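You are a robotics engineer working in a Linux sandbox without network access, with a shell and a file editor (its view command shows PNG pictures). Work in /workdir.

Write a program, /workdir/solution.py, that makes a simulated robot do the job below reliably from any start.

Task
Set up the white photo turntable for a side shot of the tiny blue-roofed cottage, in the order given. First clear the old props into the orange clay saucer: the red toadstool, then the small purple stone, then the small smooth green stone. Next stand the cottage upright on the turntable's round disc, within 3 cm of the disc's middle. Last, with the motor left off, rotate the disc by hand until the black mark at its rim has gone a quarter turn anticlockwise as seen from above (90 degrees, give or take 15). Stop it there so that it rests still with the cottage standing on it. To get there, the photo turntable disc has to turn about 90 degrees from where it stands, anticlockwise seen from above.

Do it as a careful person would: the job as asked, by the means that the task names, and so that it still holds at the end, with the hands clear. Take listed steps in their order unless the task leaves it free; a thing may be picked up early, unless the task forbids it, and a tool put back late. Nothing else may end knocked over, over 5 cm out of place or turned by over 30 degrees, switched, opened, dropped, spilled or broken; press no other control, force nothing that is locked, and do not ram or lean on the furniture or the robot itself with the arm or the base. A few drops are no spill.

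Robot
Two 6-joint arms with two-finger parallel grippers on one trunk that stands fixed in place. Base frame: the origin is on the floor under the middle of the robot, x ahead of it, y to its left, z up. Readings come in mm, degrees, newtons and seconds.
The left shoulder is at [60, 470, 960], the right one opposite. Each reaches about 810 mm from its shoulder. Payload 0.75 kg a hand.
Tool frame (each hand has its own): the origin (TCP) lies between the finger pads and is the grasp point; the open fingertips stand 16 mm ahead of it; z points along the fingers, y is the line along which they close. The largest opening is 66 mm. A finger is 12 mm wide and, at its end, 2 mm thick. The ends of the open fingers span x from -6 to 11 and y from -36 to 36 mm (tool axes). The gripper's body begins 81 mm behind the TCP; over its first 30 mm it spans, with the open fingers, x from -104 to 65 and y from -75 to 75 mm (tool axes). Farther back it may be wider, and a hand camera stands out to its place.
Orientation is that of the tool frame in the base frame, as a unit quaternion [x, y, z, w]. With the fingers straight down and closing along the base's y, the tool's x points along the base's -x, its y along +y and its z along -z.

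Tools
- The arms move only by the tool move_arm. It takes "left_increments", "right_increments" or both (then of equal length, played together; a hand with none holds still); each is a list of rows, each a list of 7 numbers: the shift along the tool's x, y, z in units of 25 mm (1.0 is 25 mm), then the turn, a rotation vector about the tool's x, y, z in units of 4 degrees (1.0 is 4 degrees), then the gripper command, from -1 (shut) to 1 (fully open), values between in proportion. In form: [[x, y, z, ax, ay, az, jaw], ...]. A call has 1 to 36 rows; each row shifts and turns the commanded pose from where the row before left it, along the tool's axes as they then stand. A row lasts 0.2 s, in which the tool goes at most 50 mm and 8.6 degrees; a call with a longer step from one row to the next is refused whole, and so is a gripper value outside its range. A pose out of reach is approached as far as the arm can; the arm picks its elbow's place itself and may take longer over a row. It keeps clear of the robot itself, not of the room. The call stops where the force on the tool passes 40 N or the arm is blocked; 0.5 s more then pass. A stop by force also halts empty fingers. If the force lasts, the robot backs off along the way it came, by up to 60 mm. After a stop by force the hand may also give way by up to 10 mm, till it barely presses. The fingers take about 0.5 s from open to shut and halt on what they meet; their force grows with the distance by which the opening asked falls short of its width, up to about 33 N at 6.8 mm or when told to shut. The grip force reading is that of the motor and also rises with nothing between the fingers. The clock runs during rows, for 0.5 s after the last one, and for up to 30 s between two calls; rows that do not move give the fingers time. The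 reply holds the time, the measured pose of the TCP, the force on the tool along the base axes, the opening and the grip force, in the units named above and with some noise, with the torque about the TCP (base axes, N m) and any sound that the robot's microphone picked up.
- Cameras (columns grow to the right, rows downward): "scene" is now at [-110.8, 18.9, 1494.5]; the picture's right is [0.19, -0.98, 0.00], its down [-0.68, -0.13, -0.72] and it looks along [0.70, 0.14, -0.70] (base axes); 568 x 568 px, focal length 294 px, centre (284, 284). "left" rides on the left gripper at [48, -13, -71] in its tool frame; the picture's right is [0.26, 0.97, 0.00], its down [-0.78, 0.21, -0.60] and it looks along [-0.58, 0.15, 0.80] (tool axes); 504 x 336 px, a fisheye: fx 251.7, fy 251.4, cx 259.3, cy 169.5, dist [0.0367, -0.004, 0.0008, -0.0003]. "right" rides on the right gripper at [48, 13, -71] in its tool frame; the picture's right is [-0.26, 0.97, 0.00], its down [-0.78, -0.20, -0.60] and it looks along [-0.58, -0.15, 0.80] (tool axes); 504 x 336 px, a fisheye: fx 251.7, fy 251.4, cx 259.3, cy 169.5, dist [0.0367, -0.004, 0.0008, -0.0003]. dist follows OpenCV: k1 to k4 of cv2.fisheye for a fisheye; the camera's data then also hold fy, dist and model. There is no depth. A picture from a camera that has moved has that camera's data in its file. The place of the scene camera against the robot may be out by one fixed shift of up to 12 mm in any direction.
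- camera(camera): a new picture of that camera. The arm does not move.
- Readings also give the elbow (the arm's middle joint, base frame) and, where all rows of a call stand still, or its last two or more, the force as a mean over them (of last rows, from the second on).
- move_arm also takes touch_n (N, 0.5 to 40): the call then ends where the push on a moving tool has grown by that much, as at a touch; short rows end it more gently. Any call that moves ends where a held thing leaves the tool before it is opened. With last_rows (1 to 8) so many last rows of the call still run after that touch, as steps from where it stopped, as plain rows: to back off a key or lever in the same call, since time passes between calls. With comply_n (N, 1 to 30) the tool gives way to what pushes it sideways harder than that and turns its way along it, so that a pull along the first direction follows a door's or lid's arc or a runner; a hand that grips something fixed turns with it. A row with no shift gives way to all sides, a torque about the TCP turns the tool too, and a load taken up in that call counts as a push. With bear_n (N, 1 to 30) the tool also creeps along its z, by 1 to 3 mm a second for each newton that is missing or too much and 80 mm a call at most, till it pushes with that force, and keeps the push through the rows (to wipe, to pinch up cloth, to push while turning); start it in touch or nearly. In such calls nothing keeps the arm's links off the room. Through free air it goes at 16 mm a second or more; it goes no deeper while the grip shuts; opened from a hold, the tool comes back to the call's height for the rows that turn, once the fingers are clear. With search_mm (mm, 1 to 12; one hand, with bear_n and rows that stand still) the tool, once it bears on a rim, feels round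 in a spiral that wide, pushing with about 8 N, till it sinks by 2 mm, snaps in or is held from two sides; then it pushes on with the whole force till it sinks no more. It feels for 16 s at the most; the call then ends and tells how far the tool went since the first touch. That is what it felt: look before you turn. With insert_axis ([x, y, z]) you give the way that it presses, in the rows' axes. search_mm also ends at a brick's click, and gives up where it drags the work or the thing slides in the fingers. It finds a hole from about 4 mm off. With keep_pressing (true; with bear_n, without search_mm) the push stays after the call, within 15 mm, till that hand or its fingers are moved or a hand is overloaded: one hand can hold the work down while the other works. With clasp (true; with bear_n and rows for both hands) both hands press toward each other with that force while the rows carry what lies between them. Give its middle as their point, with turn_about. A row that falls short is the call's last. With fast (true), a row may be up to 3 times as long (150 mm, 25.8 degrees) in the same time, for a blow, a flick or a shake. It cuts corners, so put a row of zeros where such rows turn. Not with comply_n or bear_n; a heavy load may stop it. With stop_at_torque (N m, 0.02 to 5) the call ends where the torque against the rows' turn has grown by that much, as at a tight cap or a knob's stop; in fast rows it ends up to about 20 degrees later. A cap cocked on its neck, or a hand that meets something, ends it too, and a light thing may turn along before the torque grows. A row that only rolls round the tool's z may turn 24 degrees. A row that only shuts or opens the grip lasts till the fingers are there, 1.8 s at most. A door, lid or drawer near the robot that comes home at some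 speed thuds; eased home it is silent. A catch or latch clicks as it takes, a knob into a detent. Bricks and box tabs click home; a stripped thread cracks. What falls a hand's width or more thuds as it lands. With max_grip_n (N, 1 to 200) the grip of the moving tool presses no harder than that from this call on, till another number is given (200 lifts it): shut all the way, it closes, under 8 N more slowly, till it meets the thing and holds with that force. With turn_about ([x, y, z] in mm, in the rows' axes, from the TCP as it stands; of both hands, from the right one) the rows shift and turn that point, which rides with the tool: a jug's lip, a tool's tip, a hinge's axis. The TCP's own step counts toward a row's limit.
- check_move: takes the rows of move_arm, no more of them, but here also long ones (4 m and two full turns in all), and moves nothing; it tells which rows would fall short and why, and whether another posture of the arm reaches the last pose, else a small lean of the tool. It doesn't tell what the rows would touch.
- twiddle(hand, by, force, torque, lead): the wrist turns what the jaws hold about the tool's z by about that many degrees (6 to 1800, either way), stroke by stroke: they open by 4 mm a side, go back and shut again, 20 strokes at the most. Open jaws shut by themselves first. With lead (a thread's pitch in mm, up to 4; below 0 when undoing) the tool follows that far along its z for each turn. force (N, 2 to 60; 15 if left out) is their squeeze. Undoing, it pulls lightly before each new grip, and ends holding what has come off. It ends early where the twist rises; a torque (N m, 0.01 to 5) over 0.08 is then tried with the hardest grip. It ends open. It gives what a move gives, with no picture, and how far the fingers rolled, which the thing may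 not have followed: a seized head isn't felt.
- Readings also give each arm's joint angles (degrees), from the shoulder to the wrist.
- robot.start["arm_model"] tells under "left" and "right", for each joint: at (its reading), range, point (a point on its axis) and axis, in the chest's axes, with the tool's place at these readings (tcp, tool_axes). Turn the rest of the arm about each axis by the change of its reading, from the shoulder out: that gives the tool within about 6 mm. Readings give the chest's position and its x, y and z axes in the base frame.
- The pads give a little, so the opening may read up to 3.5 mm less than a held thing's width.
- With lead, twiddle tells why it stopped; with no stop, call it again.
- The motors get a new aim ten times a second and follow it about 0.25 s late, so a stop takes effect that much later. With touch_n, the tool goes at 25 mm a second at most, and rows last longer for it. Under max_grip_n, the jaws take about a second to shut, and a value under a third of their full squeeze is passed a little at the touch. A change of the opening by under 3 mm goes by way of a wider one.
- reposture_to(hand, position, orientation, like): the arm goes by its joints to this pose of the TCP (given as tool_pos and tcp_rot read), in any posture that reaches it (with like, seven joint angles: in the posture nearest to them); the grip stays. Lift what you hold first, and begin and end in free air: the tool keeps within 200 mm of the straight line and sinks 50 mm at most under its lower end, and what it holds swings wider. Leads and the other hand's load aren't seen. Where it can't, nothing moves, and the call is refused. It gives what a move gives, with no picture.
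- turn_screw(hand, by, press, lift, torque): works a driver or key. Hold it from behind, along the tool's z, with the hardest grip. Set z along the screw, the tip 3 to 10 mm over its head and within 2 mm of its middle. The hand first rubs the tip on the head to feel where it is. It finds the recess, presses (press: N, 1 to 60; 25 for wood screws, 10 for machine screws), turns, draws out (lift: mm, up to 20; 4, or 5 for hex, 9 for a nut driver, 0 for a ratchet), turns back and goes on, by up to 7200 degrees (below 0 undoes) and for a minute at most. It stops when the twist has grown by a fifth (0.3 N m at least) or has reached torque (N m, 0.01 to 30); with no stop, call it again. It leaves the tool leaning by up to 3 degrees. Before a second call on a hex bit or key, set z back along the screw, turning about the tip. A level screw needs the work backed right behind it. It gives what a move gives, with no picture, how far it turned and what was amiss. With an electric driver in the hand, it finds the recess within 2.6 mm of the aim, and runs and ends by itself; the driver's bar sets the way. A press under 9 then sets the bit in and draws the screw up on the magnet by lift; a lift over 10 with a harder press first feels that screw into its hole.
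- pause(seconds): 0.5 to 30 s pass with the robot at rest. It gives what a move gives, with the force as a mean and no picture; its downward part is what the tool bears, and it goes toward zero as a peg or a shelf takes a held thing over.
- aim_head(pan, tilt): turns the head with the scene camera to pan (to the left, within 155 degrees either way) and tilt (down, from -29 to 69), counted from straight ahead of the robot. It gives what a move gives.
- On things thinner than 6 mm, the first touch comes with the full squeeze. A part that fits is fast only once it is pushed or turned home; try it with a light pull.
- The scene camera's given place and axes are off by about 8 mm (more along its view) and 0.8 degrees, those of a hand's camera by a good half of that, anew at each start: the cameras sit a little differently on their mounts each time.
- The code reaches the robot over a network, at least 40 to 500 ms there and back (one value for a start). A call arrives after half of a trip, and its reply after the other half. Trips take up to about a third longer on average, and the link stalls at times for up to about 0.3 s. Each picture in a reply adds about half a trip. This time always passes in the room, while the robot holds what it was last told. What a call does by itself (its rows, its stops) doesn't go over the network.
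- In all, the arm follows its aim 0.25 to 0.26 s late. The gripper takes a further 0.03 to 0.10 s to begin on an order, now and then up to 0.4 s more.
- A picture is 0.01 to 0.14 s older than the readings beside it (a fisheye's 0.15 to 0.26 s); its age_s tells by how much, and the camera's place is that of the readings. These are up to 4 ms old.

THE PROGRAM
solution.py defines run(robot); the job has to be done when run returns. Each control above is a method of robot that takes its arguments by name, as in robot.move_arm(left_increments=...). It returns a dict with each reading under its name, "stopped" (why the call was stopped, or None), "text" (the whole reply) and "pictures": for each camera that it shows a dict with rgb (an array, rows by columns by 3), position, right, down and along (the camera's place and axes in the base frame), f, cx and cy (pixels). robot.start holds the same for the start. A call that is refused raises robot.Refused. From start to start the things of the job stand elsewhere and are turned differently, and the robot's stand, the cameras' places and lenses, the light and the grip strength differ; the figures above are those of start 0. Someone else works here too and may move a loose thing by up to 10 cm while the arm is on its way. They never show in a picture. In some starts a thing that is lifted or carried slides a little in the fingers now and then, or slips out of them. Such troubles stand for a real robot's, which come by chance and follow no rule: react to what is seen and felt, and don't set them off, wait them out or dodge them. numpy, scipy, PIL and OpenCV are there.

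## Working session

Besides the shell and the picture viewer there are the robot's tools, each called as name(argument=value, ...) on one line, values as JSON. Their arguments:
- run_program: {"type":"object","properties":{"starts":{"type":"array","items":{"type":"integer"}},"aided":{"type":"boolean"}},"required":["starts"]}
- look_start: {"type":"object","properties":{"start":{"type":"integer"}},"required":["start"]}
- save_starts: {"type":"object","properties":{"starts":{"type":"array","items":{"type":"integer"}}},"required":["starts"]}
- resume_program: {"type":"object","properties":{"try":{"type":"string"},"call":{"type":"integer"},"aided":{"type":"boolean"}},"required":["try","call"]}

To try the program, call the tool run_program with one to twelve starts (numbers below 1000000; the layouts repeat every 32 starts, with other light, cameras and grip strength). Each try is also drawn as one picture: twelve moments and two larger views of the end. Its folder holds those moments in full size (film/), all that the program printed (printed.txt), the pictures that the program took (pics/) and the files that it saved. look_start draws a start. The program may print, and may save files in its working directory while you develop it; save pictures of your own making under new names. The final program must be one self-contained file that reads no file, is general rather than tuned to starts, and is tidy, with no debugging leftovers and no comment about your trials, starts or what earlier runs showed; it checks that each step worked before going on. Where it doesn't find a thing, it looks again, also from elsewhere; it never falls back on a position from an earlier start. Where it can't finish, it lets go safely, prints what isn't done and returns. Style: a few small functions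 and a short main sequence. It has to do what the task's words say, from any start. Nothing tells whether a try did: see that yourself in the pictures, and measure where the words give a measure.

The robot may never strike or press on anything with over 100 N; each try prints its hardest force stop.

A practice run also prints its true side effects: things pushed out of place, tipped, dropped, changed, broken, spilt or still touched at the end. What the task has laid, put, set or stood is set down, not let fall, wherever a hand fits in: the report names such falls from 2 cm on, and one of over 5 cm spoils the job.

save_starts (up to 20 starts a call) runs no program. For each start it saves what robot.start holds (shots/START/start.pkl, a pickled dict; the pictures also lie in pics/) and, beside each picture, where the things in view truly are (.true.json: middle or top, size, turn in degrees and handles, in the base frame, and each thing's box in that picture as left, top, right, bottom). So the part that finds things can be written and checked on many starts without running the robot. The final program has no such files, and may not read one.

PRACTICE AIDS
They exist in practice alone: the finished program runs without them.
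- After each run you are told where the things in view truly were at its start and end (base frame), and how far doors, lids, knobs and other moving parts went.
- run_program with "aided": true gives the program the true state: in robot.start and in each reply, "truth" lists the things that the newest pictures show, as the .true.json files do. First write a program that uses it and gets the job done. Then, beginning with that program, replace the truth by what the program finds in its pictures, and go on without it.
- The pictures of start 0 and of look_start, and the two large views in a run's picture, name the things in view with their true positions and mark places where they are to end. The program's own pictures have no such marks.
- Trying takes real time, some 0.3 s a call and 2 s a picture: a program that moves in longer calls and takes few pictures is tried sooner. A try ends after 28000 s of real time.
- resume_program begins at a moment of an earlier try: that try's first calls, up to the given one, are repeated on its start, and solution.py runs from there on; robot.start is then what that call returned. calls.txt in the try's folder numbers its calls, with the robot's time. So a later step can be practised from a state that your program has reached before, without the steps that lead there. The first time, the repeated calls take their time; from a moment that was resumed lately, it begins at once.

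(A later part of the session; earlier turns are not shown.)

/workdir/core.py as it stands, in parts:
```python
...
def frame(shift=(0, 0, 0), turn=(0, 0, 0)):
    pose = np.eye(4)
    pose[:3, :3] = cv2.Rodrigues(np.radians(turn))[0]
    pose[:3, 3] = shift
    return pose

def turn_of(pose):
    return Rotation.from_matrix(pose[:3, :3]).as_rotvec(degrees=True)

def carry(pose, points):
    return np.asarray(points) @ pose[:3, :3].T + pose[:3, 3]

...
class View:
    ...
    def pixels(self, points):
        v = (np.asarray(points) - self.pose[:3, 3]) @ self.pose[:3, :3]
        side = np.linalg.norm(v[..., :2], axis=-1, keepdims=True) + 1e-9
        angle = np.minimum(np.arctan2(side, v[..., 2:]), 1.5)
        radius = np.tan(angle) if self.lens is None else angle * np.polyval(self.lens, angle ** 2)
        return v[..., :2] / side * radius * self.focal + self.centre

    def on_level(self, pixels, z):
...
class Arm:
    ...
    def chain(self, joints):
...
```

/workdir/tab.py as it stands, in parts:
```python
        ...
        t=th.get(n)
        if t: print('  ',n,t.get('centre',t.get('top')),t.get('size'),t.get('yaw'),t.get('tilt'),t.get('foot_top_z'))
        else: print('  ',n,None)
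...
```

run_program(starts=[37,53,26,61,62,48], aided=true)

```text
start 37: the program ran to its end; ended at 134 s after 88 calls; force stops 0; side effects: none; picture: runs/007_start37/film.png
truly, at the start (base frame, mm): clay toadstool middle [386.0, 193.0, 1002.0], turned -21.0 degrees; clay saucer middle [322.0, -21.0, 889.0], turned 18.0 degrees; tumbled amethyst middle [383.0, 241.0, 997.0], turned 80.0 degrees; tumbled jade middle [443.0, -261.0, 889.0], turned -155.0 degrees; tiny cottage middle [449.0, -170.0, 898.0], turned -119.0 degrees; turntable disc top [440.0, 220.0, 988.0], turned -90.0 degrees; photo turntable disc middle [440.0, 220.0, 982.0], turned to 0.0 degrees (shut 0.0, open 360.0); clip jar clip middle [324.0, -507.0, 1047.0], turned to 0.0 degrees (shut 0.0, open 150.0); clip jar lid middle [379.0, -507.0, 1052.0], turned to -0.0 degrees (shut 0.0, open 220.0); clip jar clip middle [324.0, -347.0, 1047.0], turned to 0.0 degrees (shut 0.0, open 150.0); clip jar lid middle [379.0, -347.0, 1052.0], turned to -0.0 degrees (shut 0.0, open 220.0); clip jar middle [380.0, -507.0, 962.0], turned -90.0 degrees; small spray bottle trigger middle [489.0, -567.0, 1060.0], turned to -0.0 degrees (shut 0.0, open 20.0); clip jar middle [380.0, -347.0, 962.0], turned -90.0 degrees; photo turntable switch middle [277.0, 320.0, 932.0], turned to 0.0 degrees (shut 0.0, open 90.0); small spray bottle middle [520.0, -567.0, 992.0], turned 0.0 degrees
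truly, at the end (base frame, mm): clay toadstool middle [386.0, 193.0, 1002.0], turned -21.0 degrees; clay saucer middle [322.0, -21.0, 889.0], turned 18.0 degrees; tumbled amethyst middle [383.0, 241.0, 997.0], turned 80.0 degrees; tumbled jade middle [443.0, -261.0, 889.0], turned -155.0 degrees; tiny cottage middle [449.0, -170.0, 898.0], turned -119.0 degrees; turntable disc top [440.0, 220.0, 988.0], turned -90.0 degrees; photo turntable disc middle [440.0, 220.0, 982.0], turned to 0.0 degrees (shut 0.0, open 360.0); clip jar clip middle [324.0, -507.0, 1047.0], turned to 0.0 degrees (shut 0.0, open 150.0); clip jar lid middle [379.0, -507.0, 1052.0], turned to -0.0 degrees (shut 0.0, open 220.0); twine reel crank middle [390.0, 680.0, 1045.0], turned to -0.0 degrees (shut 0.0, open 360.0); small spray bottle trigger middle [489.0, -567.0, 1060.0], turned to -0.0 degrees (shut 0.0, open 20.0); clip jar clip middle [323.0, -347.0, 1047.0], turned to 0.0 degrees (shut 0.0, open 150.0); clip jar lid middle [379.0, -347.0, 1052.0], turned to -0.0 degrees (shut 0.0, open 220.0); clip jar middle [380.0, -507.0, 962.0], turned -90.0 degrees; small spray bottle middle [520.0, -567.0, 992.0], turned 0.0 degrees; clip jar middle [380.0, -347.0, 962.0], turned -90.0 degrees
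truly, parts that move: photo turntable disc turns from 0 (shut) to 360 (open) degrees: 0 at the start, 0 to 0 on the way, 0 at the end; clip jar clip turns from 0 (shut) to 150 (open) degrees: 0 at the start, 0 to 0 on the way, 0 at the end; clip jar lid turns from 0 (shut) to 220 (open) degrees: -0 at the start, -0 to -0 on the way, -0 at the end; clip jar clip turns from 0 (shut) to 150 (open) degrees: 0 at the start, 0 to 0 on the way, 0 at the end; clip jar lid turns from 0 (shut) to 220 (open) degrees: -0 at the start, -0 to -0 on the way, -0 at the end; small spray bottle trigger turns from 0 (shut) to 20 (open) degrees: -0 at the start, -0 to -0 on the way, -0 at the end; photo turntable switch turns from 0 (shut) to 90 (open) degrees: 0 at the start, 0 to 0 on the way, 0 at the end; twine reel crank turns from 0 (shut) to 360 (open) degrees: -0 at the start, -0 to -0 on the way, -0 at the end

start 53: the program ran to its end; ended at 104 s after 88 calls; force stops 0; side effects: none; picture: runs/007_start53/film.png
truly, at the start (base frame, mm): clay toadstool middle [387.0, 168.0, 1002.0], turned -175.0 degrees; clay saucer middle [385.0, -136.0, 889.0], turned -90.0 degrees; tumbled amethyst middle [416.0, 231.0, 997.0], turned 75.0 degrees; tumbled jade middle [301.0, -213.0, 889.0], turned -152.0 degrees; tiny cottage middle [513.0, -42.0, 898.0], turned 111.0 degrees; turntable disc top [440.0, 220.0, 988.0], turned -90.0 degrees; photo turntable disc middle [440.0, 220.0, 982.0], turned to 0.0 degrees (shut 0.0, open 360.0); clip jar clip middle [324.0, -361.0, 1047.0], turned to 0.0 degrees (shut 0.0, open 150.0); clip jar lid middle [379.0, -361.0, 1052.0], turned to -0.0 degrees (shut 0.0, open 220.0); photo turntable switch middle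 [277.0, 320.0, 932.0], turned to 0.0 degrees (shut 0.0, open 90.0); clip jar middle [380.0, -361.0, 962.0], turned -90.0 degrees; moss cushion middle [510.0, -250.0, 893.0]; moss cushion middle [509.0, -350.0, 893.0]; pipettes drawer middle [389.0, -125.0, 736.0], slid to 0.0 (shut 0.0, open 270.0)
truly, at the end (base frame, mm): clay toadstool middle [387.0, 168.0, 1002.0], turned -175.0 degrees; clay saucer middle [385.0, -136.0, 889.0], turned -90.0 degrees; tumbled amethyst middle [416.0, 231.0, 997.0], turned 75.0 degrees; tumbled jade middle [301.0, -213.0, 889.0], turned -152.0 degrees; tiny cottage middle [513.0, -42.0, 898.0], turned 111.0 degrees; turntable disc top [440.0, 220.0, 988.0], turned -90.0 degrees; photo turntable disc middle [440.0, 220.0, 982.0], turned to 0.0 degrees (shut 0.0, open 360.0); clip jar clip middle [324.0, -521.0, 1047.0], turned to 0.0 degrees (shut 0.0, open 150.0); clip jar lid middle [379.0, -521.0, 1052.0], turned to -0.0 degrees (shut 0.0, open 220.0); twine reel crank middle [390.0, 680.0, 1045.0], turned to -0.0 degrees (shut 0.0, open 360.0); small spray bottle trigger middle [489.0, -581.0, 1060.0], turned to -0.0 degrees (shut 0.0, open 20.0); clip jar clip middle [324.0, -361.0, 1047.0], turned to 0.0 degrees (shut 0.0, open 150.0); clip jar lid middle [379.0, -361.0, 1052.0], turned to -0.0 degrees (shut 0.0, open 220.0); clip jar middle [380.0, -521.0, 962.0], turned -90.0 degrees; small spray bottle middle [520.0, -581.0, 992.0], turned 0.0 degrees; clip jar middle [380.0, -361.0, 962.0], turned -90.0 degrees
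truly, parts that move: photo turntable disc turns from 0 (shut) to 360 (open) degrees: 0 at the start, 0 to 0 on the way, 0 at the end; clip jar clip turns from 0 (shut) to 150 (open) degrees: 0 at the start, 0 to 0 on the way, 0 at the end; clip jar lid turns from 0 (shut) to 220 (open) degrees: -0 at the start, -0 to -0 on the way, -0 at the end; photo turntable switch turns from 0 (shut) to 90 (open) degrees: 0 at the start, 0 to 0 on the way, 0 at the end; pipettes drawer slides from 0 (shut) to 270 (open) mm: 0 at the start, 0 to 0 on the way, 0 at the end; twine reel crank turns from 0 (shut) to 360 (open) degrees: -0 at the start, -0 to -0 on the way, -0 at the end; clip jar clip turns from 0 (shut) to 150 (open) degrees: 0 at the start, 0 to 0 on the way, 0 at the end; clip jar lid turns from 0 (shut) to 220 (open) degrees: -0 at the start, -0 to -0 on the way, -0 at the end

start 26: the program ran to its end; ended at 107 s after 88 calls; force stops 0; side effects: none; picture: runs/007_start26/film.png
truly, at the start (base frame, mm): clay toadstool middle [365.0, 196.0, 1002.0], turned -36.0 degrees; clay saucer middle [331.0, -32.0, 889.0], turned 90.0 degrees; tumbled amethyst middle [496.0, 212.0, 997.0], turned 130.0 degrees; tumbled jade middle [461.0, -152.0, 889.0], turned -109.0 degrees; tiny cottage middle [454.0, -25.0, 898.0], turned 93.0 degrees; turntable disc top [440.0, 220.0, 988.0], turned -90.0 degrees; photo turntable disc middle [440.0, 220.0, 982.0], turned to -0.0 degrees (shut 0.0, open 360.0); clip jar clip middle [324.0, -466.0, 1047.0], turned to 0.0 degrees (shut 0.0, open 150.0); clip jar lid middle [379.0, -466.0, 1052.0], turned to -0.0 degrees (shut 0.0, open 220.0); clip jar clip middle [324.0, -306.0, 1047.0], turned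 to 0.0 degrees (shut 0.0, open 150.0); clip jar lid middle [379.0, -306.0, 1052.0], turned to -0.0 degrees (shut 0.0, open 220.0); small spray bottle trigger middle [489.0, -526.0, 1060.0], turned to -0.0 degrees (shut 0.0, open 20.0); clip jar middle [380.0, -466.0, 962.0], turned -90.0 degrees; clip jar middle [380.0, -306.0, 962.0], turned -90.0 degrees; photo turntable switch middle [277.0, 320.0, 932.0], turned to 0.0 degrees (shut 0.0, open 90.0); small spray bottle middle [520.0, -526.0, 992.0], turned 0.0 degrees
truly, at the end (base frame, mm): clay toadstool middle [365.0, 196.0, 1002.0], turned -36.0 degrees; clay saucer middle [331.0, -32.0, 889.0], turned 90.0 degrees; tumbled amethyst middle [496.0, 212.0, 997.0], turned 130.0 degrees; tumbled jade middle [461.0, -152.0, 889.0], turned -109.0 degrees; tiny cottage middle [454.0, -25.0, 898.0], turned 93.0 degrees; turntable disc top [440.0, 220.0, 988.0], turned -90.0 degrees; photo turntable disc middle [440.0, 220.0, 982.0], turned to -0.0 degrees (shut 0.0, open 360.0); twine reel crank middle [390.0, 680.0, 1045.0], turned to -0.0 degrees (shut 0.0, open 360.0); clip jar clip middle [324.0, -466.0, 1047.0], turned to 0.0 degrees (shut 0.0, open 150.0); clip jar lid middle [379.0, -466.0, 1052.0], turned to -0.0 degrees (shut 0.0, open 220.0); small spray bottle trigger middle [489.0, -526.0, 1060.0], turned to -0.0 degrees (shut 0.0, open 20.0); clip jar middle [380.0, -466.0, 962.0], turned -90.0 degrees; clip jar lid middle [379.0, -306.0, 1052.0], turned to -0.0 degrees (shut 0.0, open 220.0); small spray bottle middle [520.0, -526.0, 992.0], turned 0.0 degrees; photo turntable switch middle [277.0, 320.0, 932.0], turned to 0.0 degrees (shut 0.0, open 90.0); clip jar middle [380.0, -306.0, 962.0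], turned -90.0 degrees
truly, parts that move: photo turntable disc turns from 0 (shut) to 360 (open) degrees: -0 at the start, -0 to -0 on the way, -0 at the end; clip jar clip turns from 0 (shut) to 150 (open) degrees: 0 at the start, 0 to 0 on the way, 0 at the end; clip jar lid turns from 0 (shut) to 220 (open) degrees: -0 at the start, -0 to -0 on the way, -0 at the end; clip jar clip turns from 0 (shut) to 150 (open) degrees: 0 at the start, 0 to 0 on the way, 0 at the end; clip jar lid turns from 0 (shut) to 220 (open) degrees: -0 at the start, -0 to -0 on the way, -0 at the end; small spray bottle trigger turns from 0 (shut) to 20 (open) degrees: -0 at the start, -0 to -0 on the way, -0 at the end; photo turntable switch turns from 0 (shut) to 90 (open) degrees: 0 at the start, 0 to 0 on the way, 0 at the end; twine reel crank turns from 0 (shut) to 360 (open) degrees: -0 at the start, -0 to -0 on the way, -0 at the end

start 61: the program ran to its end; ended at 132 s after 88 calls; force stops 0; side effects: none; picture: runs/007_start61/film.png
truly, at the start (base frame, mm): clay toadstool middle [415.0, 173.0, 1002.0], turned -55.0 degrees; clay saucer middle [372.0, -54.0, 889.0], turned -2.0 degrees; tumbled amethyst middle [449.0, 230.0, 997.0], turned 171.0 degrees; tumbled jade middle [542.0, -145.0, 889.0], turned 21.0 degrees; tiny cottage middle [488.0, -43.0, 898.0], turned -99.0 degrees; turntable disc top [490.0, 170.0, 988.0], turned -90.0 degrees; photo turntable disc middle [490.0, 170.0, 982.0], turned to -0.0 degrees (shut 0.0, open 360.0); photo turntable switch middle [327.0, 270.0, 932.0], turned to 0.0 degrees (shut 0.0, open 90.0); clip jar clip middle [374.0, -395.0, 1047.0], turned to 0.0 degrees (shut 0.0, open 150.0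); clip jar lid middle [429.0, -395.0, 1052.0], turned to -0.0 degrees (shut 0.0, open 220.0); clip jar middle [430.0, -395.0, 962.0], turned -90.0 degrees
truly, at the end (base frame, mm): clay toadstool middle [415.0, 173.0, 1002.0], turned -55.0 degrees; clay saucer middle [372.0, -54.0, 889.0], turned -2.0 degrees; tumbled amethyst middle [449.0, 230.0, 997.0], turned 171.0 degrees; tumbled jade middle [542.0, -145.0, 889.0], turned 21.0 degrees; tiny cottage middle [488.0, -43.0, 898.0], turned -99.0 degrees; turntable disc top [490.0, 170.0, 988.0], turned -90.0 degrees; photo turntable disc middle [490.0, 170.0, 982.0], turned to -0.0 degrees (shut 0.0, open 360.0); clip jar clip middle [374.0, -555.0, 1047.0], turned to 0.0 degrees (shut 0.0, open 150.0); clip jar lid middle [429.0, -555.0, 1052.0], turned to -0.0 degrees (shut 0.0, open 220.0); twine reel crank middle [440.0, 630.0, 1045.0], turned to -0.0 degrees (shut 0.0, open 360.0); clip jar clip middle [374.0, -395.0, 1047.0], turned to 0.0 degrees (shut 0.0, open 150.0); clip jar lid middle [429.0, -395.0, 1052.0], turned to -0.0 degrees (shut 0.0, open 220.0); small spray bottle trigger middle [539.0, -615.0, 1060.0], turned to -0.0 degrees (shut 0.0, open 20.0); clip jar middle [430.0, -555.0, 962.0], turned -90.0 degrees; clip jar middle [430.0, -395.0, 962.0], turned -90.0 degrees; small spray bottle middle [570.0, -615.0, 992.0], turned 0.0 degrees
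truly, parts that move: photo turntable disc turns from 0 (shut) to 360 (open) degrees: -0 at the start, -0 to -0 on the way, -0 at the end; photo turntable switch turns from 0 (shut) to 90 (open) degrees: 0 at the start, 0 to 0 on the way, 0 at the end; clip jar clip turns from 0 (shut) to 150 (open) degrees: 0 at the start, 0 to 0 on the way, 0 at the end; clip jar lid turns from 0 (shut) to 220 (open) degrees: -0 at the start, -0 to -0 on the way, -0 at the end; twine reel crank turns from 0 (shut) to 360 (open) degrees: -0 at the start, -0 to -0 on the way, -0 at the end; flower press crank turns from 0 (shut) to 720 (open) degrees: 0 at the start, 0 to 0 on the way, 0 at the end; clip jar lid turns from 0 (shut) to 220 (open) degrees: -0 at the start, -0 to -0 on the way, -0 at the end; clip jar lid turns from 0 (shut) to 220 (open) degrees: -0 at the start, -0 to -0 on the way, -0 at the end

start 62: the program ran to its end; ended at 116 s after 88 calls; force stops 0; side effects: none; picture: runs/007_start62/film.png
truly, at the start (base frame, mm): clay toadstool middle [393.0, 203.0, 1002.0], turned 49.0 degrees; clay saucer middle [302.0, -167.0, 889.0], turned -19.0 degrees; tumbled amethyst middle [461.0, 265.0, 997.0], turned -69.0 degrees; tumbled jade middle [384.0, -48.0, 889.0], turned -90.0 degrees; tiny cottage middle [413.0, -102.0, 898.0], turned 34.0 degrees; turntable disc top [440.0, 220.0, 988.0], turned -90.0 degrees; photo turntable disc middle [440.0, 220.0, 982.0], turned to 0.0 degrees (shut 0.0, open 360.0); clip jar clip middle [324.0, -360.0, 1047.0], turned to 0.0 degrees (shut 0.0, open 150.0); clip jar lid middle [379.0, -360.0, 1052.0], turned to -0.0 degrees (shut 0.0, open 220.0); photo turntable switch middle [277.0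, 320.0, 932.0], turned to 0.0 degrees (shut 0.0, open 90.0); clip jar middle [380.0, -360.0, 962.0], turned -90.0 degrees; moss cushion middle [510.0, -250.0, 893.0]; clip jar clip middle [324.0, -520.0, 1047.0], turned to 0.0 degrees (shut 0.0, open 150.0); moss cushion middle [509.0, -350.0, 893.0]; clip jar lid middle [379.0, -520.0, 1052.0], turned to -0.0 degrees (shut 0.0, open 220.0); pipettes drawer middle [389.0, -125.0, 736.0], slid to 0.0 (shut 0.0, open 270.0)
truly, at the end (base frame, mm): clay toadstool middle [393.0, 203.0, 1002.0], turned 49.0 degrees; clay saucer middle [302.0, -167.0, 889.0], turned -19.0 degrees; tumbled amethyst middle [461.0, 265.0, 997.0], turned -69.0 degrees; tumbled jade middle [384.0, -48.0, 889.0], turned -90.0 degrees; tiny cottage middle [413.0, -102.0, 898.0], turned 34.0 degrees; turntable disc top [440.0, 220.0, 988.0], turned -90.0 degrees; photo turntable disc middle [440.0, 220.0, 982.0], turned to 0.0 degrees (shut 0.0, open 360.0); clip jar clip middle [324.0, -520.0, 1047.0], turned to 0.0 degrees (shut 0.0, open 150.0); clip jar lid middle [379.0, -520.0, 1052.0], turned to -0.0 degrees (shut 0.0, open 220.0); twine reel crank middle [390.0, 680.0, 1045.0], turned to -0.0 degrees (shut 0.0, open 360.0); small spray bottle trigger middle [489.0, -580.0, 1060.0], turned to -0.0 degrees (shut 0.0, open 20.0); clip jar clip middle [324.0, -360.0, 1047.0], turned to 0.0 degrees (shut 0.0, open 150.0); clip jar lid middle [379.0, -360.0, 1052.0], turned to -0.0 degrees (shut 0.0, open 220.0); clip jar middle [380.0, -520.0, 962.0], turned -90.0 degrees; small spray bottle middle [520.0, -580.0, 992.0], turned 0.0 degrees; clip jar middle [380.0, -360.0, 962.0], turned -90.0 degrees
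truly, parts that move: photo turntable disc turns from 0 (shut) to 360 (open) degrees: 0 at the start, 0 to 0 on the way, 0 at the end; clip jar clip turns from 0 (shut) to 150 (open) degrees: 0 at the start, 0 to 0 on the way, 0 at the end; clip jar lid turns from 0 (shut) to 220 (open) degrees: -0 at the start, -0 to -0 on the way, -0 at the end; photo turntable switch turns from 0 (shut) to 90 (open) degrees: 0 at the start, 0 to 0 on the way, 0 at the end; clip jar clip turns from 0 (shut) to 150 (open) degrees: 0 at the start, 0 to 0 on the way, 0 at the end; clip jar lid turns from 0 (shut) to 220 (open) degrees: -0 at the start, -0 to -0 on the way, -0 at the end; pipettes drawer slides from 0 (shut) to 270 (open) mm: 0 at the start, 0 to 0 on the way, 0 at the end; twine reel crank turns from 0 (shut) to 360 (open) degrees: -0 at the start, -0 to -0 on the way, -0 at the end

start 48: the program ran to its end; ended at 135 s after 88 calls; force stops 0; side effects: none; picture: runs/007_start48/film.png
truly, at the start (base frame, mm): clay toadstool middle [523.0, 208.0, 1002.0], turned 31.0 degrees; clay saucer middle [389.0, -64.0, 889.0], turned 18.0 degrees; tumbled amethyst middle [469.0, 238.0, 997.0], turned 48.0 degrees; tumbled jade middle [494.0, -157.0, 889.0], turned 46.0 degrees; tiny cottage middle [568.0, -171.0, 898.0], turned -126.0 degrees; turntable disc top [490.0, 170.0, 988.0], turned -90.0 degrees; photo turntable disc middle [490.0, 170.0, 982.0], turned to 0.0 degrees (shut 0.0, open 360.0); photo turntable switch middle [327.0, 270.0, 932.0], turned to 0.0 degrees (shut 0.0, open 90.0); clip jar lid middle [429.0, -386.0, 1052.0], turned to -0.0 degrees (shut 0.0, open 220.0); clip jar middle [430.0, -386.0, 962.0], turned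 -90.0 degrees; moss cushion middle [560.0, -300.0, 893.0]
truly, at the end (base frame, mm): clay toadstool middle [523.0, 208.0, 1002.0], turned 31.0 degrees; clay saucer middle [389.0, -64.0, 889.0], turned 18.0 degrees; tumbled amethyst middle [469.0, 238.0, 997.0], turned 48.0 degrees; tumbled jade middle [494.0, -157.0, 889.0], turned 46.0 degrees; tiny cottage middle [568.0, -171.0, 898.0], turned -126.0 degrees; turntable disc top [490.0, 170.0, 988.0], turned -90.0 degrees; photo turntable disc middle [490.0, 170.0, 982.0], turned to 0.0 degrees (shut 0.0, open 360.0); clip jar clip middle [374.0, -546.0, 1047.0], turned to 0.0 degrees (shut 0.0, open 150.0); clip jar lid middle [429.0, -546.0, 1052.0], turned to -0.0 degrees (shut 0.0, open 220.0); twine reel crank middle [440.0, 630.0, 1045.0], turned to -0.0 degrees (shut 0.0, open 360.0); clip jar clip middle [374.0, -386.0, 1047.0], turned to 0.0 degrees (shut 0.0, open 150.0); clip jar lid middle [429.0, -386.0, 1052.0], turned to -0.0 degrees (shut 0.0, open 220.0); small spray bottle trigger middle [539.0, -606.0, 1060.0], turned to -0.0 degrees (shut 0.0, open 20.0); clip jar middle [430.0, -546.0, 962.0], turned -90.0 degrees; clip jar middle [430.0, -386.0, 962.0], turned -90.0 degrees; small spray bottle middle [570.0, -606.0, 992.0], turned 0.0 degrees
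truly, parts that move: photo turntable disc turns from 0 (shut) to 360 (open) degrees: 0 at the start, 0 to 0 on the way, 0 at the end; photo turntable switch turns from 0 (shut) to 90 (open) degrees: 0 at the start, 0 to 0 on the way, 0 at the end; clip jar lid turns from 0 (shut) to 220 (open) degrees: -0 at the start, -0 to -0 on the way, -0 at the end; twine reel crank turns from 0 (shut) to 360 (open) degrees: -0 at the start, -0 to -0 on the way, -0 at the end; flower press crank turns from 0 (shut) to 720 (open) degrees: 0 at the start, 0 to 0 on the way, 0 at the end; clip jar clip turns from 0 (shut) to 150 (open) degrees: 0 at the start, 0 to 0 on the way, 0 at the end; clip jar lid turns from 0 (shut) to 220 (open) degrees: -0 at the start, -0 to -0 on the way, -0 at the end; clip jar lid turns from 0 (shut) to 220 (open) degrees: -0 at the start, -0 to -0 on the way, -0 at the end
```

```bash
cd /workdir; cat runs/007*/printed.txt | head; cat > an6.py <<'E'
from core import *
import pickle,types,glob
np.set_printoptions(precision=1,suppress=True,linewidth=200)
E={}
for f in sorted(glob.glob('runs/007*/log.pkl')):
    st,log=pickle.load(open(f,'rb'));rb=types.SimpleNamespace(start=st);A={h:Arm(rb,h) for h in('left','right')}
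    for e in log:
        if e['h']!='scene':
            a=A[e['h']];E.setdefault(e['tag']=='tour',[]).append(np.r_[a.chain(e['q'])[0][:3,3]-a.chain(e['want'])[0][:3,3],e['q']-e['want']])
for k in E: print(k,'\n',np.percentile(E[k],[0,10,50,90,100],axis=0))
st,log=pickle.load(open('runs/007_start26/log.pkl','rb'))
ims=[cv2.resize(e['pic']['rgb'][:,:,::-1],None,fx=.7,fy=.7,interpolation=cv2.INTER_AREA) for e in log if e['h']!='scene']
ims.append(cv2.resize(log[0]['pic']['rgb'][100:436,32:536,::-1],ims[0].shape[1::-1]))
cv2.imwrite('v/a.png',np.vstack([np.hstack(ims[i:i+4]) for i in range(0,24,4)]))
E
python3 an6.py
```

```text
True 
 [[-4.8 -4.7 -5.6 -0.6 -1.3 -2.5 -0.5 -0.4 -0.5]
 [-2.9 -2.8  0.7 -0.2 -1.1 -0.6 -0.3 -0.3 -0.2]
 [-0.3 -0.   3.3 -0.1 -0.3 -0.1 -0.   0.1  0. ]
 [ 0.7  2.2  5.1  0.2  0.   0.2  0.3  0.4  0.3]
 [ 1.8  4.4  7.8  0.4  1.1  1.   0.6  1.3  0.7]]
False 
 [[-3.4 -2.7 -7.6 -0.4 -1.3 -1.1 -0.7 -1.8 -1.1]
 [-2.4 -1.  -4.  -0.2 -1.  -0.6 -0.2 -0.2 -0.3]
 [-0.8  0.5 -0.2  0.  -0.1  0.  -0.   0.2 -0. ]
 [ 1.1  2.   4.2  0.2  0.5  0.6  0.2  0.7  0.3]
 [ 2.9  2.5  6.4  0.3  1.1  3.3  1.1  0.9  0.8]]
```

View /workdir/v/a.png

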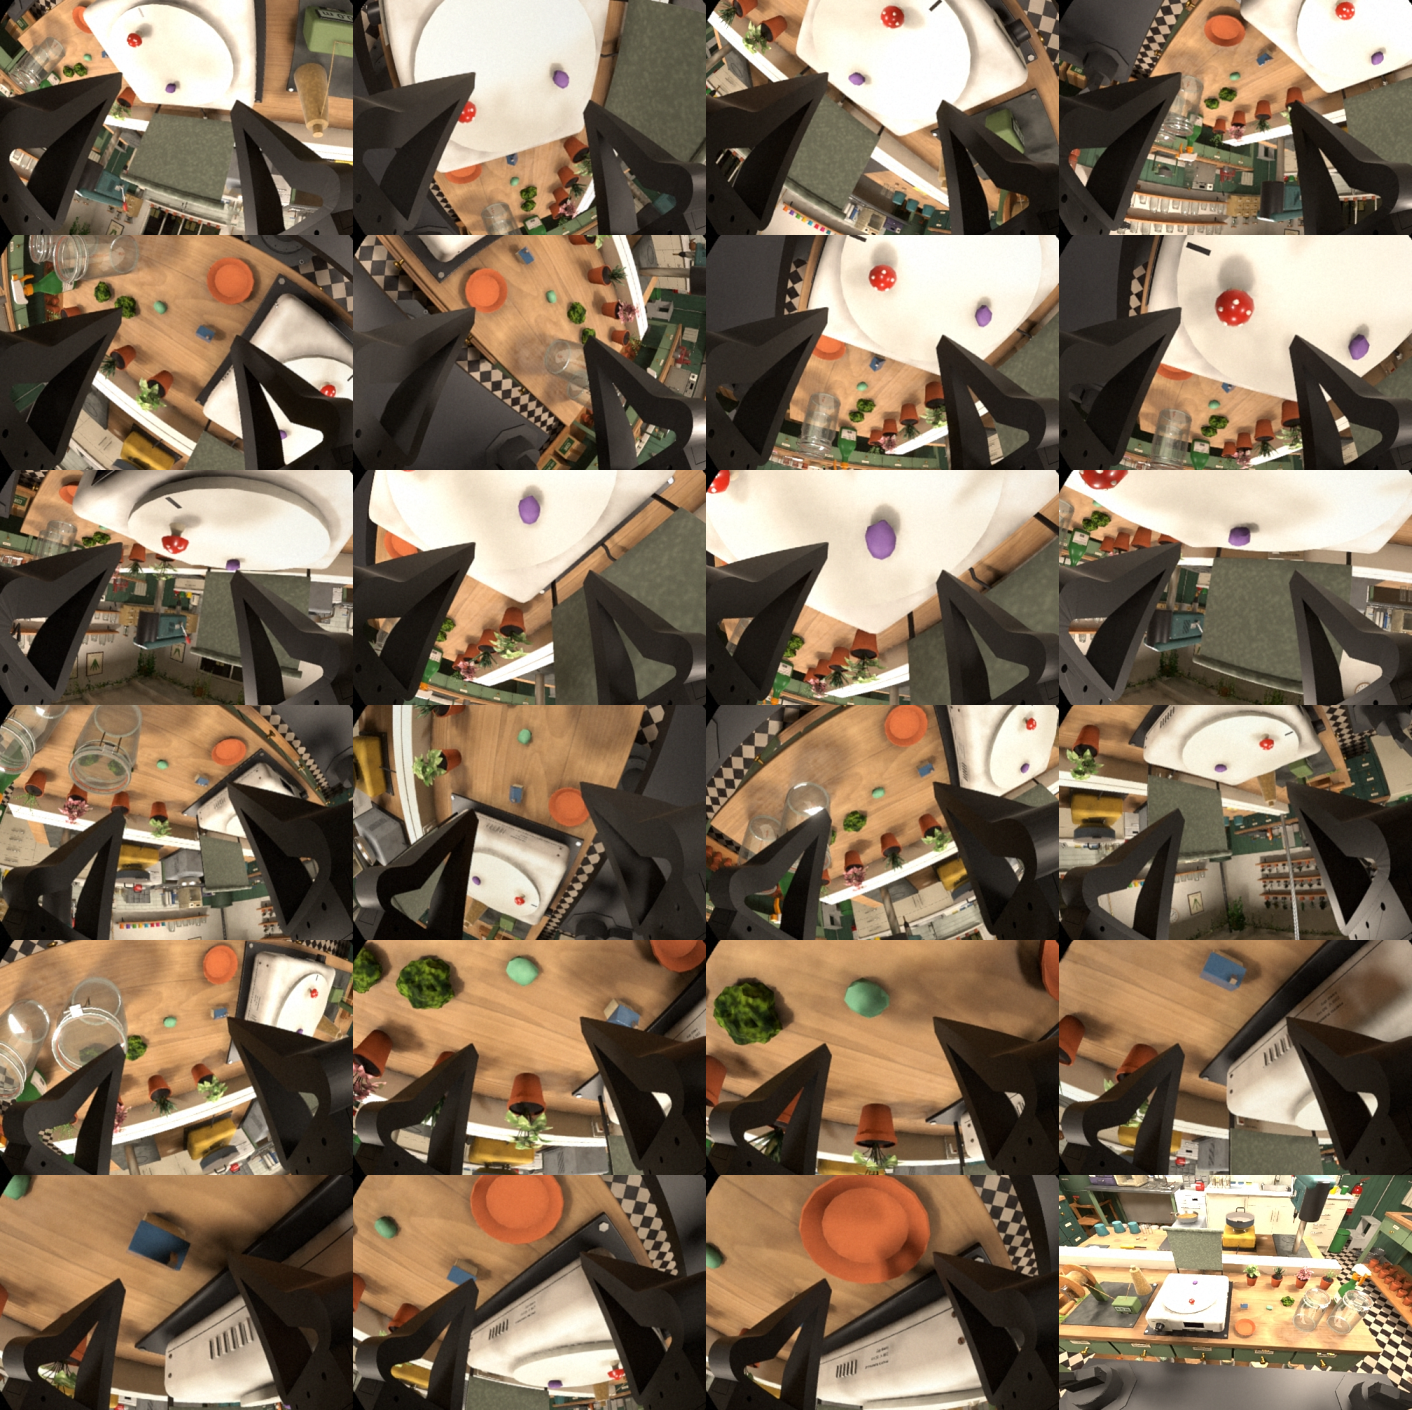

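```bash
cd /workdir; cat > see.py <<'E'
from core import *
from scipy.spatial import ConvexHull
from types import SimpleNamespace
def rings(*levels, squash=1.0):
    a = np.radians(np.arange(0, 360, 12))
    return np.vstack([np.c_[r * np.cos(a), squash * r * np.sin(a), 0 * a + z] for r, z in levels])
def pebble(l, w, h):
    return rings(*[(l / 2 * np.cos(a), h / 2 * (1 + np.sin(a))) for a in np.linspace(-1.2, 1.2, 7)], squash=w / l)
def Thing(name, shape, tint): return SimpleNamespace(name=name, shape=shape, tint=tint, middle=shape.mean(axis=0))
TOAD = Thing('clay toadstool', rings((14, 17), (13, 21), (10, 25.5), (5, 28.5)), lambda r, b: np.minimum(r + 1.2 * b - 0.22, r - b - 0.4))
AMET = Thing('tumbled amethyst', pebble(29, 21, 17), lambda r, b: np.minimum(r - 0.03, b - 0.1))
JADE = Thing('tumbled jade', pebble(33, 26, 18), lambda r, b: np.minimum(-r - 0.08, 0.22 - abs(b + 0.3)))
COTT = Thing('tiny cottage', np.array([(x, y, 36 - abs(y) * 14 / 15) for x in (-18, 18) for y in (-15, 0, 15)]), lambda r, b: np.minimum(b + 0.12, 0.1 - r))
SAUC = Thing('clay saucer', rings((46, 18), (46, 17), (34, 0)), lambda r, b: np.minimum(r - 0.44, -b - 0.25))
ALL = [TOAD, AMET, JADE, COTT, SAUC]

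def outlines(view, thing):
    mask = (thing.tint(view.red, view.blue) > 0) & (view.light > 45)
    return [c[:, 0].astype(np.float32) for c in cv2.findContours(mask.astype(np.uint8), cv2.RETR_EXTERNAL, cv2.CHAIN_APPROX_NONE)[0] if len(c) > 8]

def fit(view, shape, edge, level, yaws=(0, 45, 90, 135), free=False):
    edge = edge[(edge.min(axis=1) > 1) & (edge[:, 0] < view.light.shape[1] - 2)]
    edge = edge[::len(edge) // 90 + 1]
    def pose(v): return frame((v[0], v[1], level + (v[4] if free else 0)), v[2] * Z)
    def misfit(v):
        sides = ConvexHull(view.pixels(carry(pose(v), shape))).equations
        return np.r_[(edge @ sides[:, :2].T + sides[:, 2]).max(axis=1) - v[3], (20 if free else 2) * v[3]]
    x, y, _ = view.on_level(edge.mean(axis=0), level + shape[:, 2].mean())
    best = min((least_squares(misfit, (x, y, yaw, 0.01) + (0.01,) * free, loss='cauchy', f_scale=1.5, ftol=1e-3) for yaw in yaws), key=lambda f: f.cost)
    return pose(best.x), np.abs(best.fun[:-1]).mean(), best.x[3]

def fingertips(arm, views, mount):
    light = np.sort([v.light for v in views], axis=0)[-2]
    return light
E
cat > an7.py <<'E'
from see import *
import pickle,types,glob
np.set_printoptions(precision=1,suppress=True,linewidth=200)
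tiles={t.name:[] for t in ALL};fing=[]
for f in sorted(glob.glob('runs/007*/log.pkl')):
    st,log=pickle.load(open(f,'rb'));T={t['name']:t for t in st['truth']}
    for i,e in enumerate(log):
        v=e['v']=View(e['pic'])
        for t in ALL:
            if not(i==0 or e['tag']==t.name and e['tag']==log[i-1]['tag'] or (i==5 and t.name in 'tumbled jade tiny cottage clay saucer')): continue
            c=np.array(T[t.name]['centre']);u=v.pixels(c)
            o=[x for x in outlines(v,t) if np.linalg.norm(v.on_level(x.mean(0),c[2])-c)<45]
            im=e['pic']['rgb'][:,:,::-1].copy();r=int(v.focal[0]*(70 if t is SAUC else 32)/np.linalg.norm(c-v.pose[:3,3]))
            if o:
                o=max(o,key=len);P,m,g=fit(v,t.shape,o,T[t.name]['foot_top_z'][0]);u=o.mean(0)
            s=80/r;M=np.array([[s,0,80-s*u[0]],[0,s,80-s*u[1]]]);im=cv2.warpAffine(im,M,(160,160),flags=cv2.INTER_CUBIC)
            if len(o):
                for p in o: cv2.circle(im,tuple((M@[*p,1]).round().astype(int)),0,(0,0,0))
                h=cv2.convexHull((v.pixels(carry(P,t.shape))*s+M[:,2]).round().astype(np.int32));cv2.polylines(im,[h],True,(0,255,255),1)
                cv2.putText(im,'%.1f %.1f %d'%(m,g,(turn_of(P)[2]-T[t.name]['yaw']+90)%180-90),(2,12),0,.45,(255,0,0),1)
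            tiles[t.name].append(im)
    for h in('left','right'):
        l=np.sort([e['v'].light for e in log if e['h']==h and e['tag']=='tour'],axis=0)
        fing.append(np.hstack([l[-1][70:190,140:370],l[-2][70:190,140:370]]).astype(np.uint8))
cv2.imwrite('v/a.png',np.vstack([np.hstack(x[k:k+9]) for x in tiles.values() for k in (0,9)]))
cv2.imwrite('v/b.png',np.vstack([np.hstack(fing[k:k+2]) for k in range(0,12,2)]))
E
python3 an7.py
```

```text
(no output)
```

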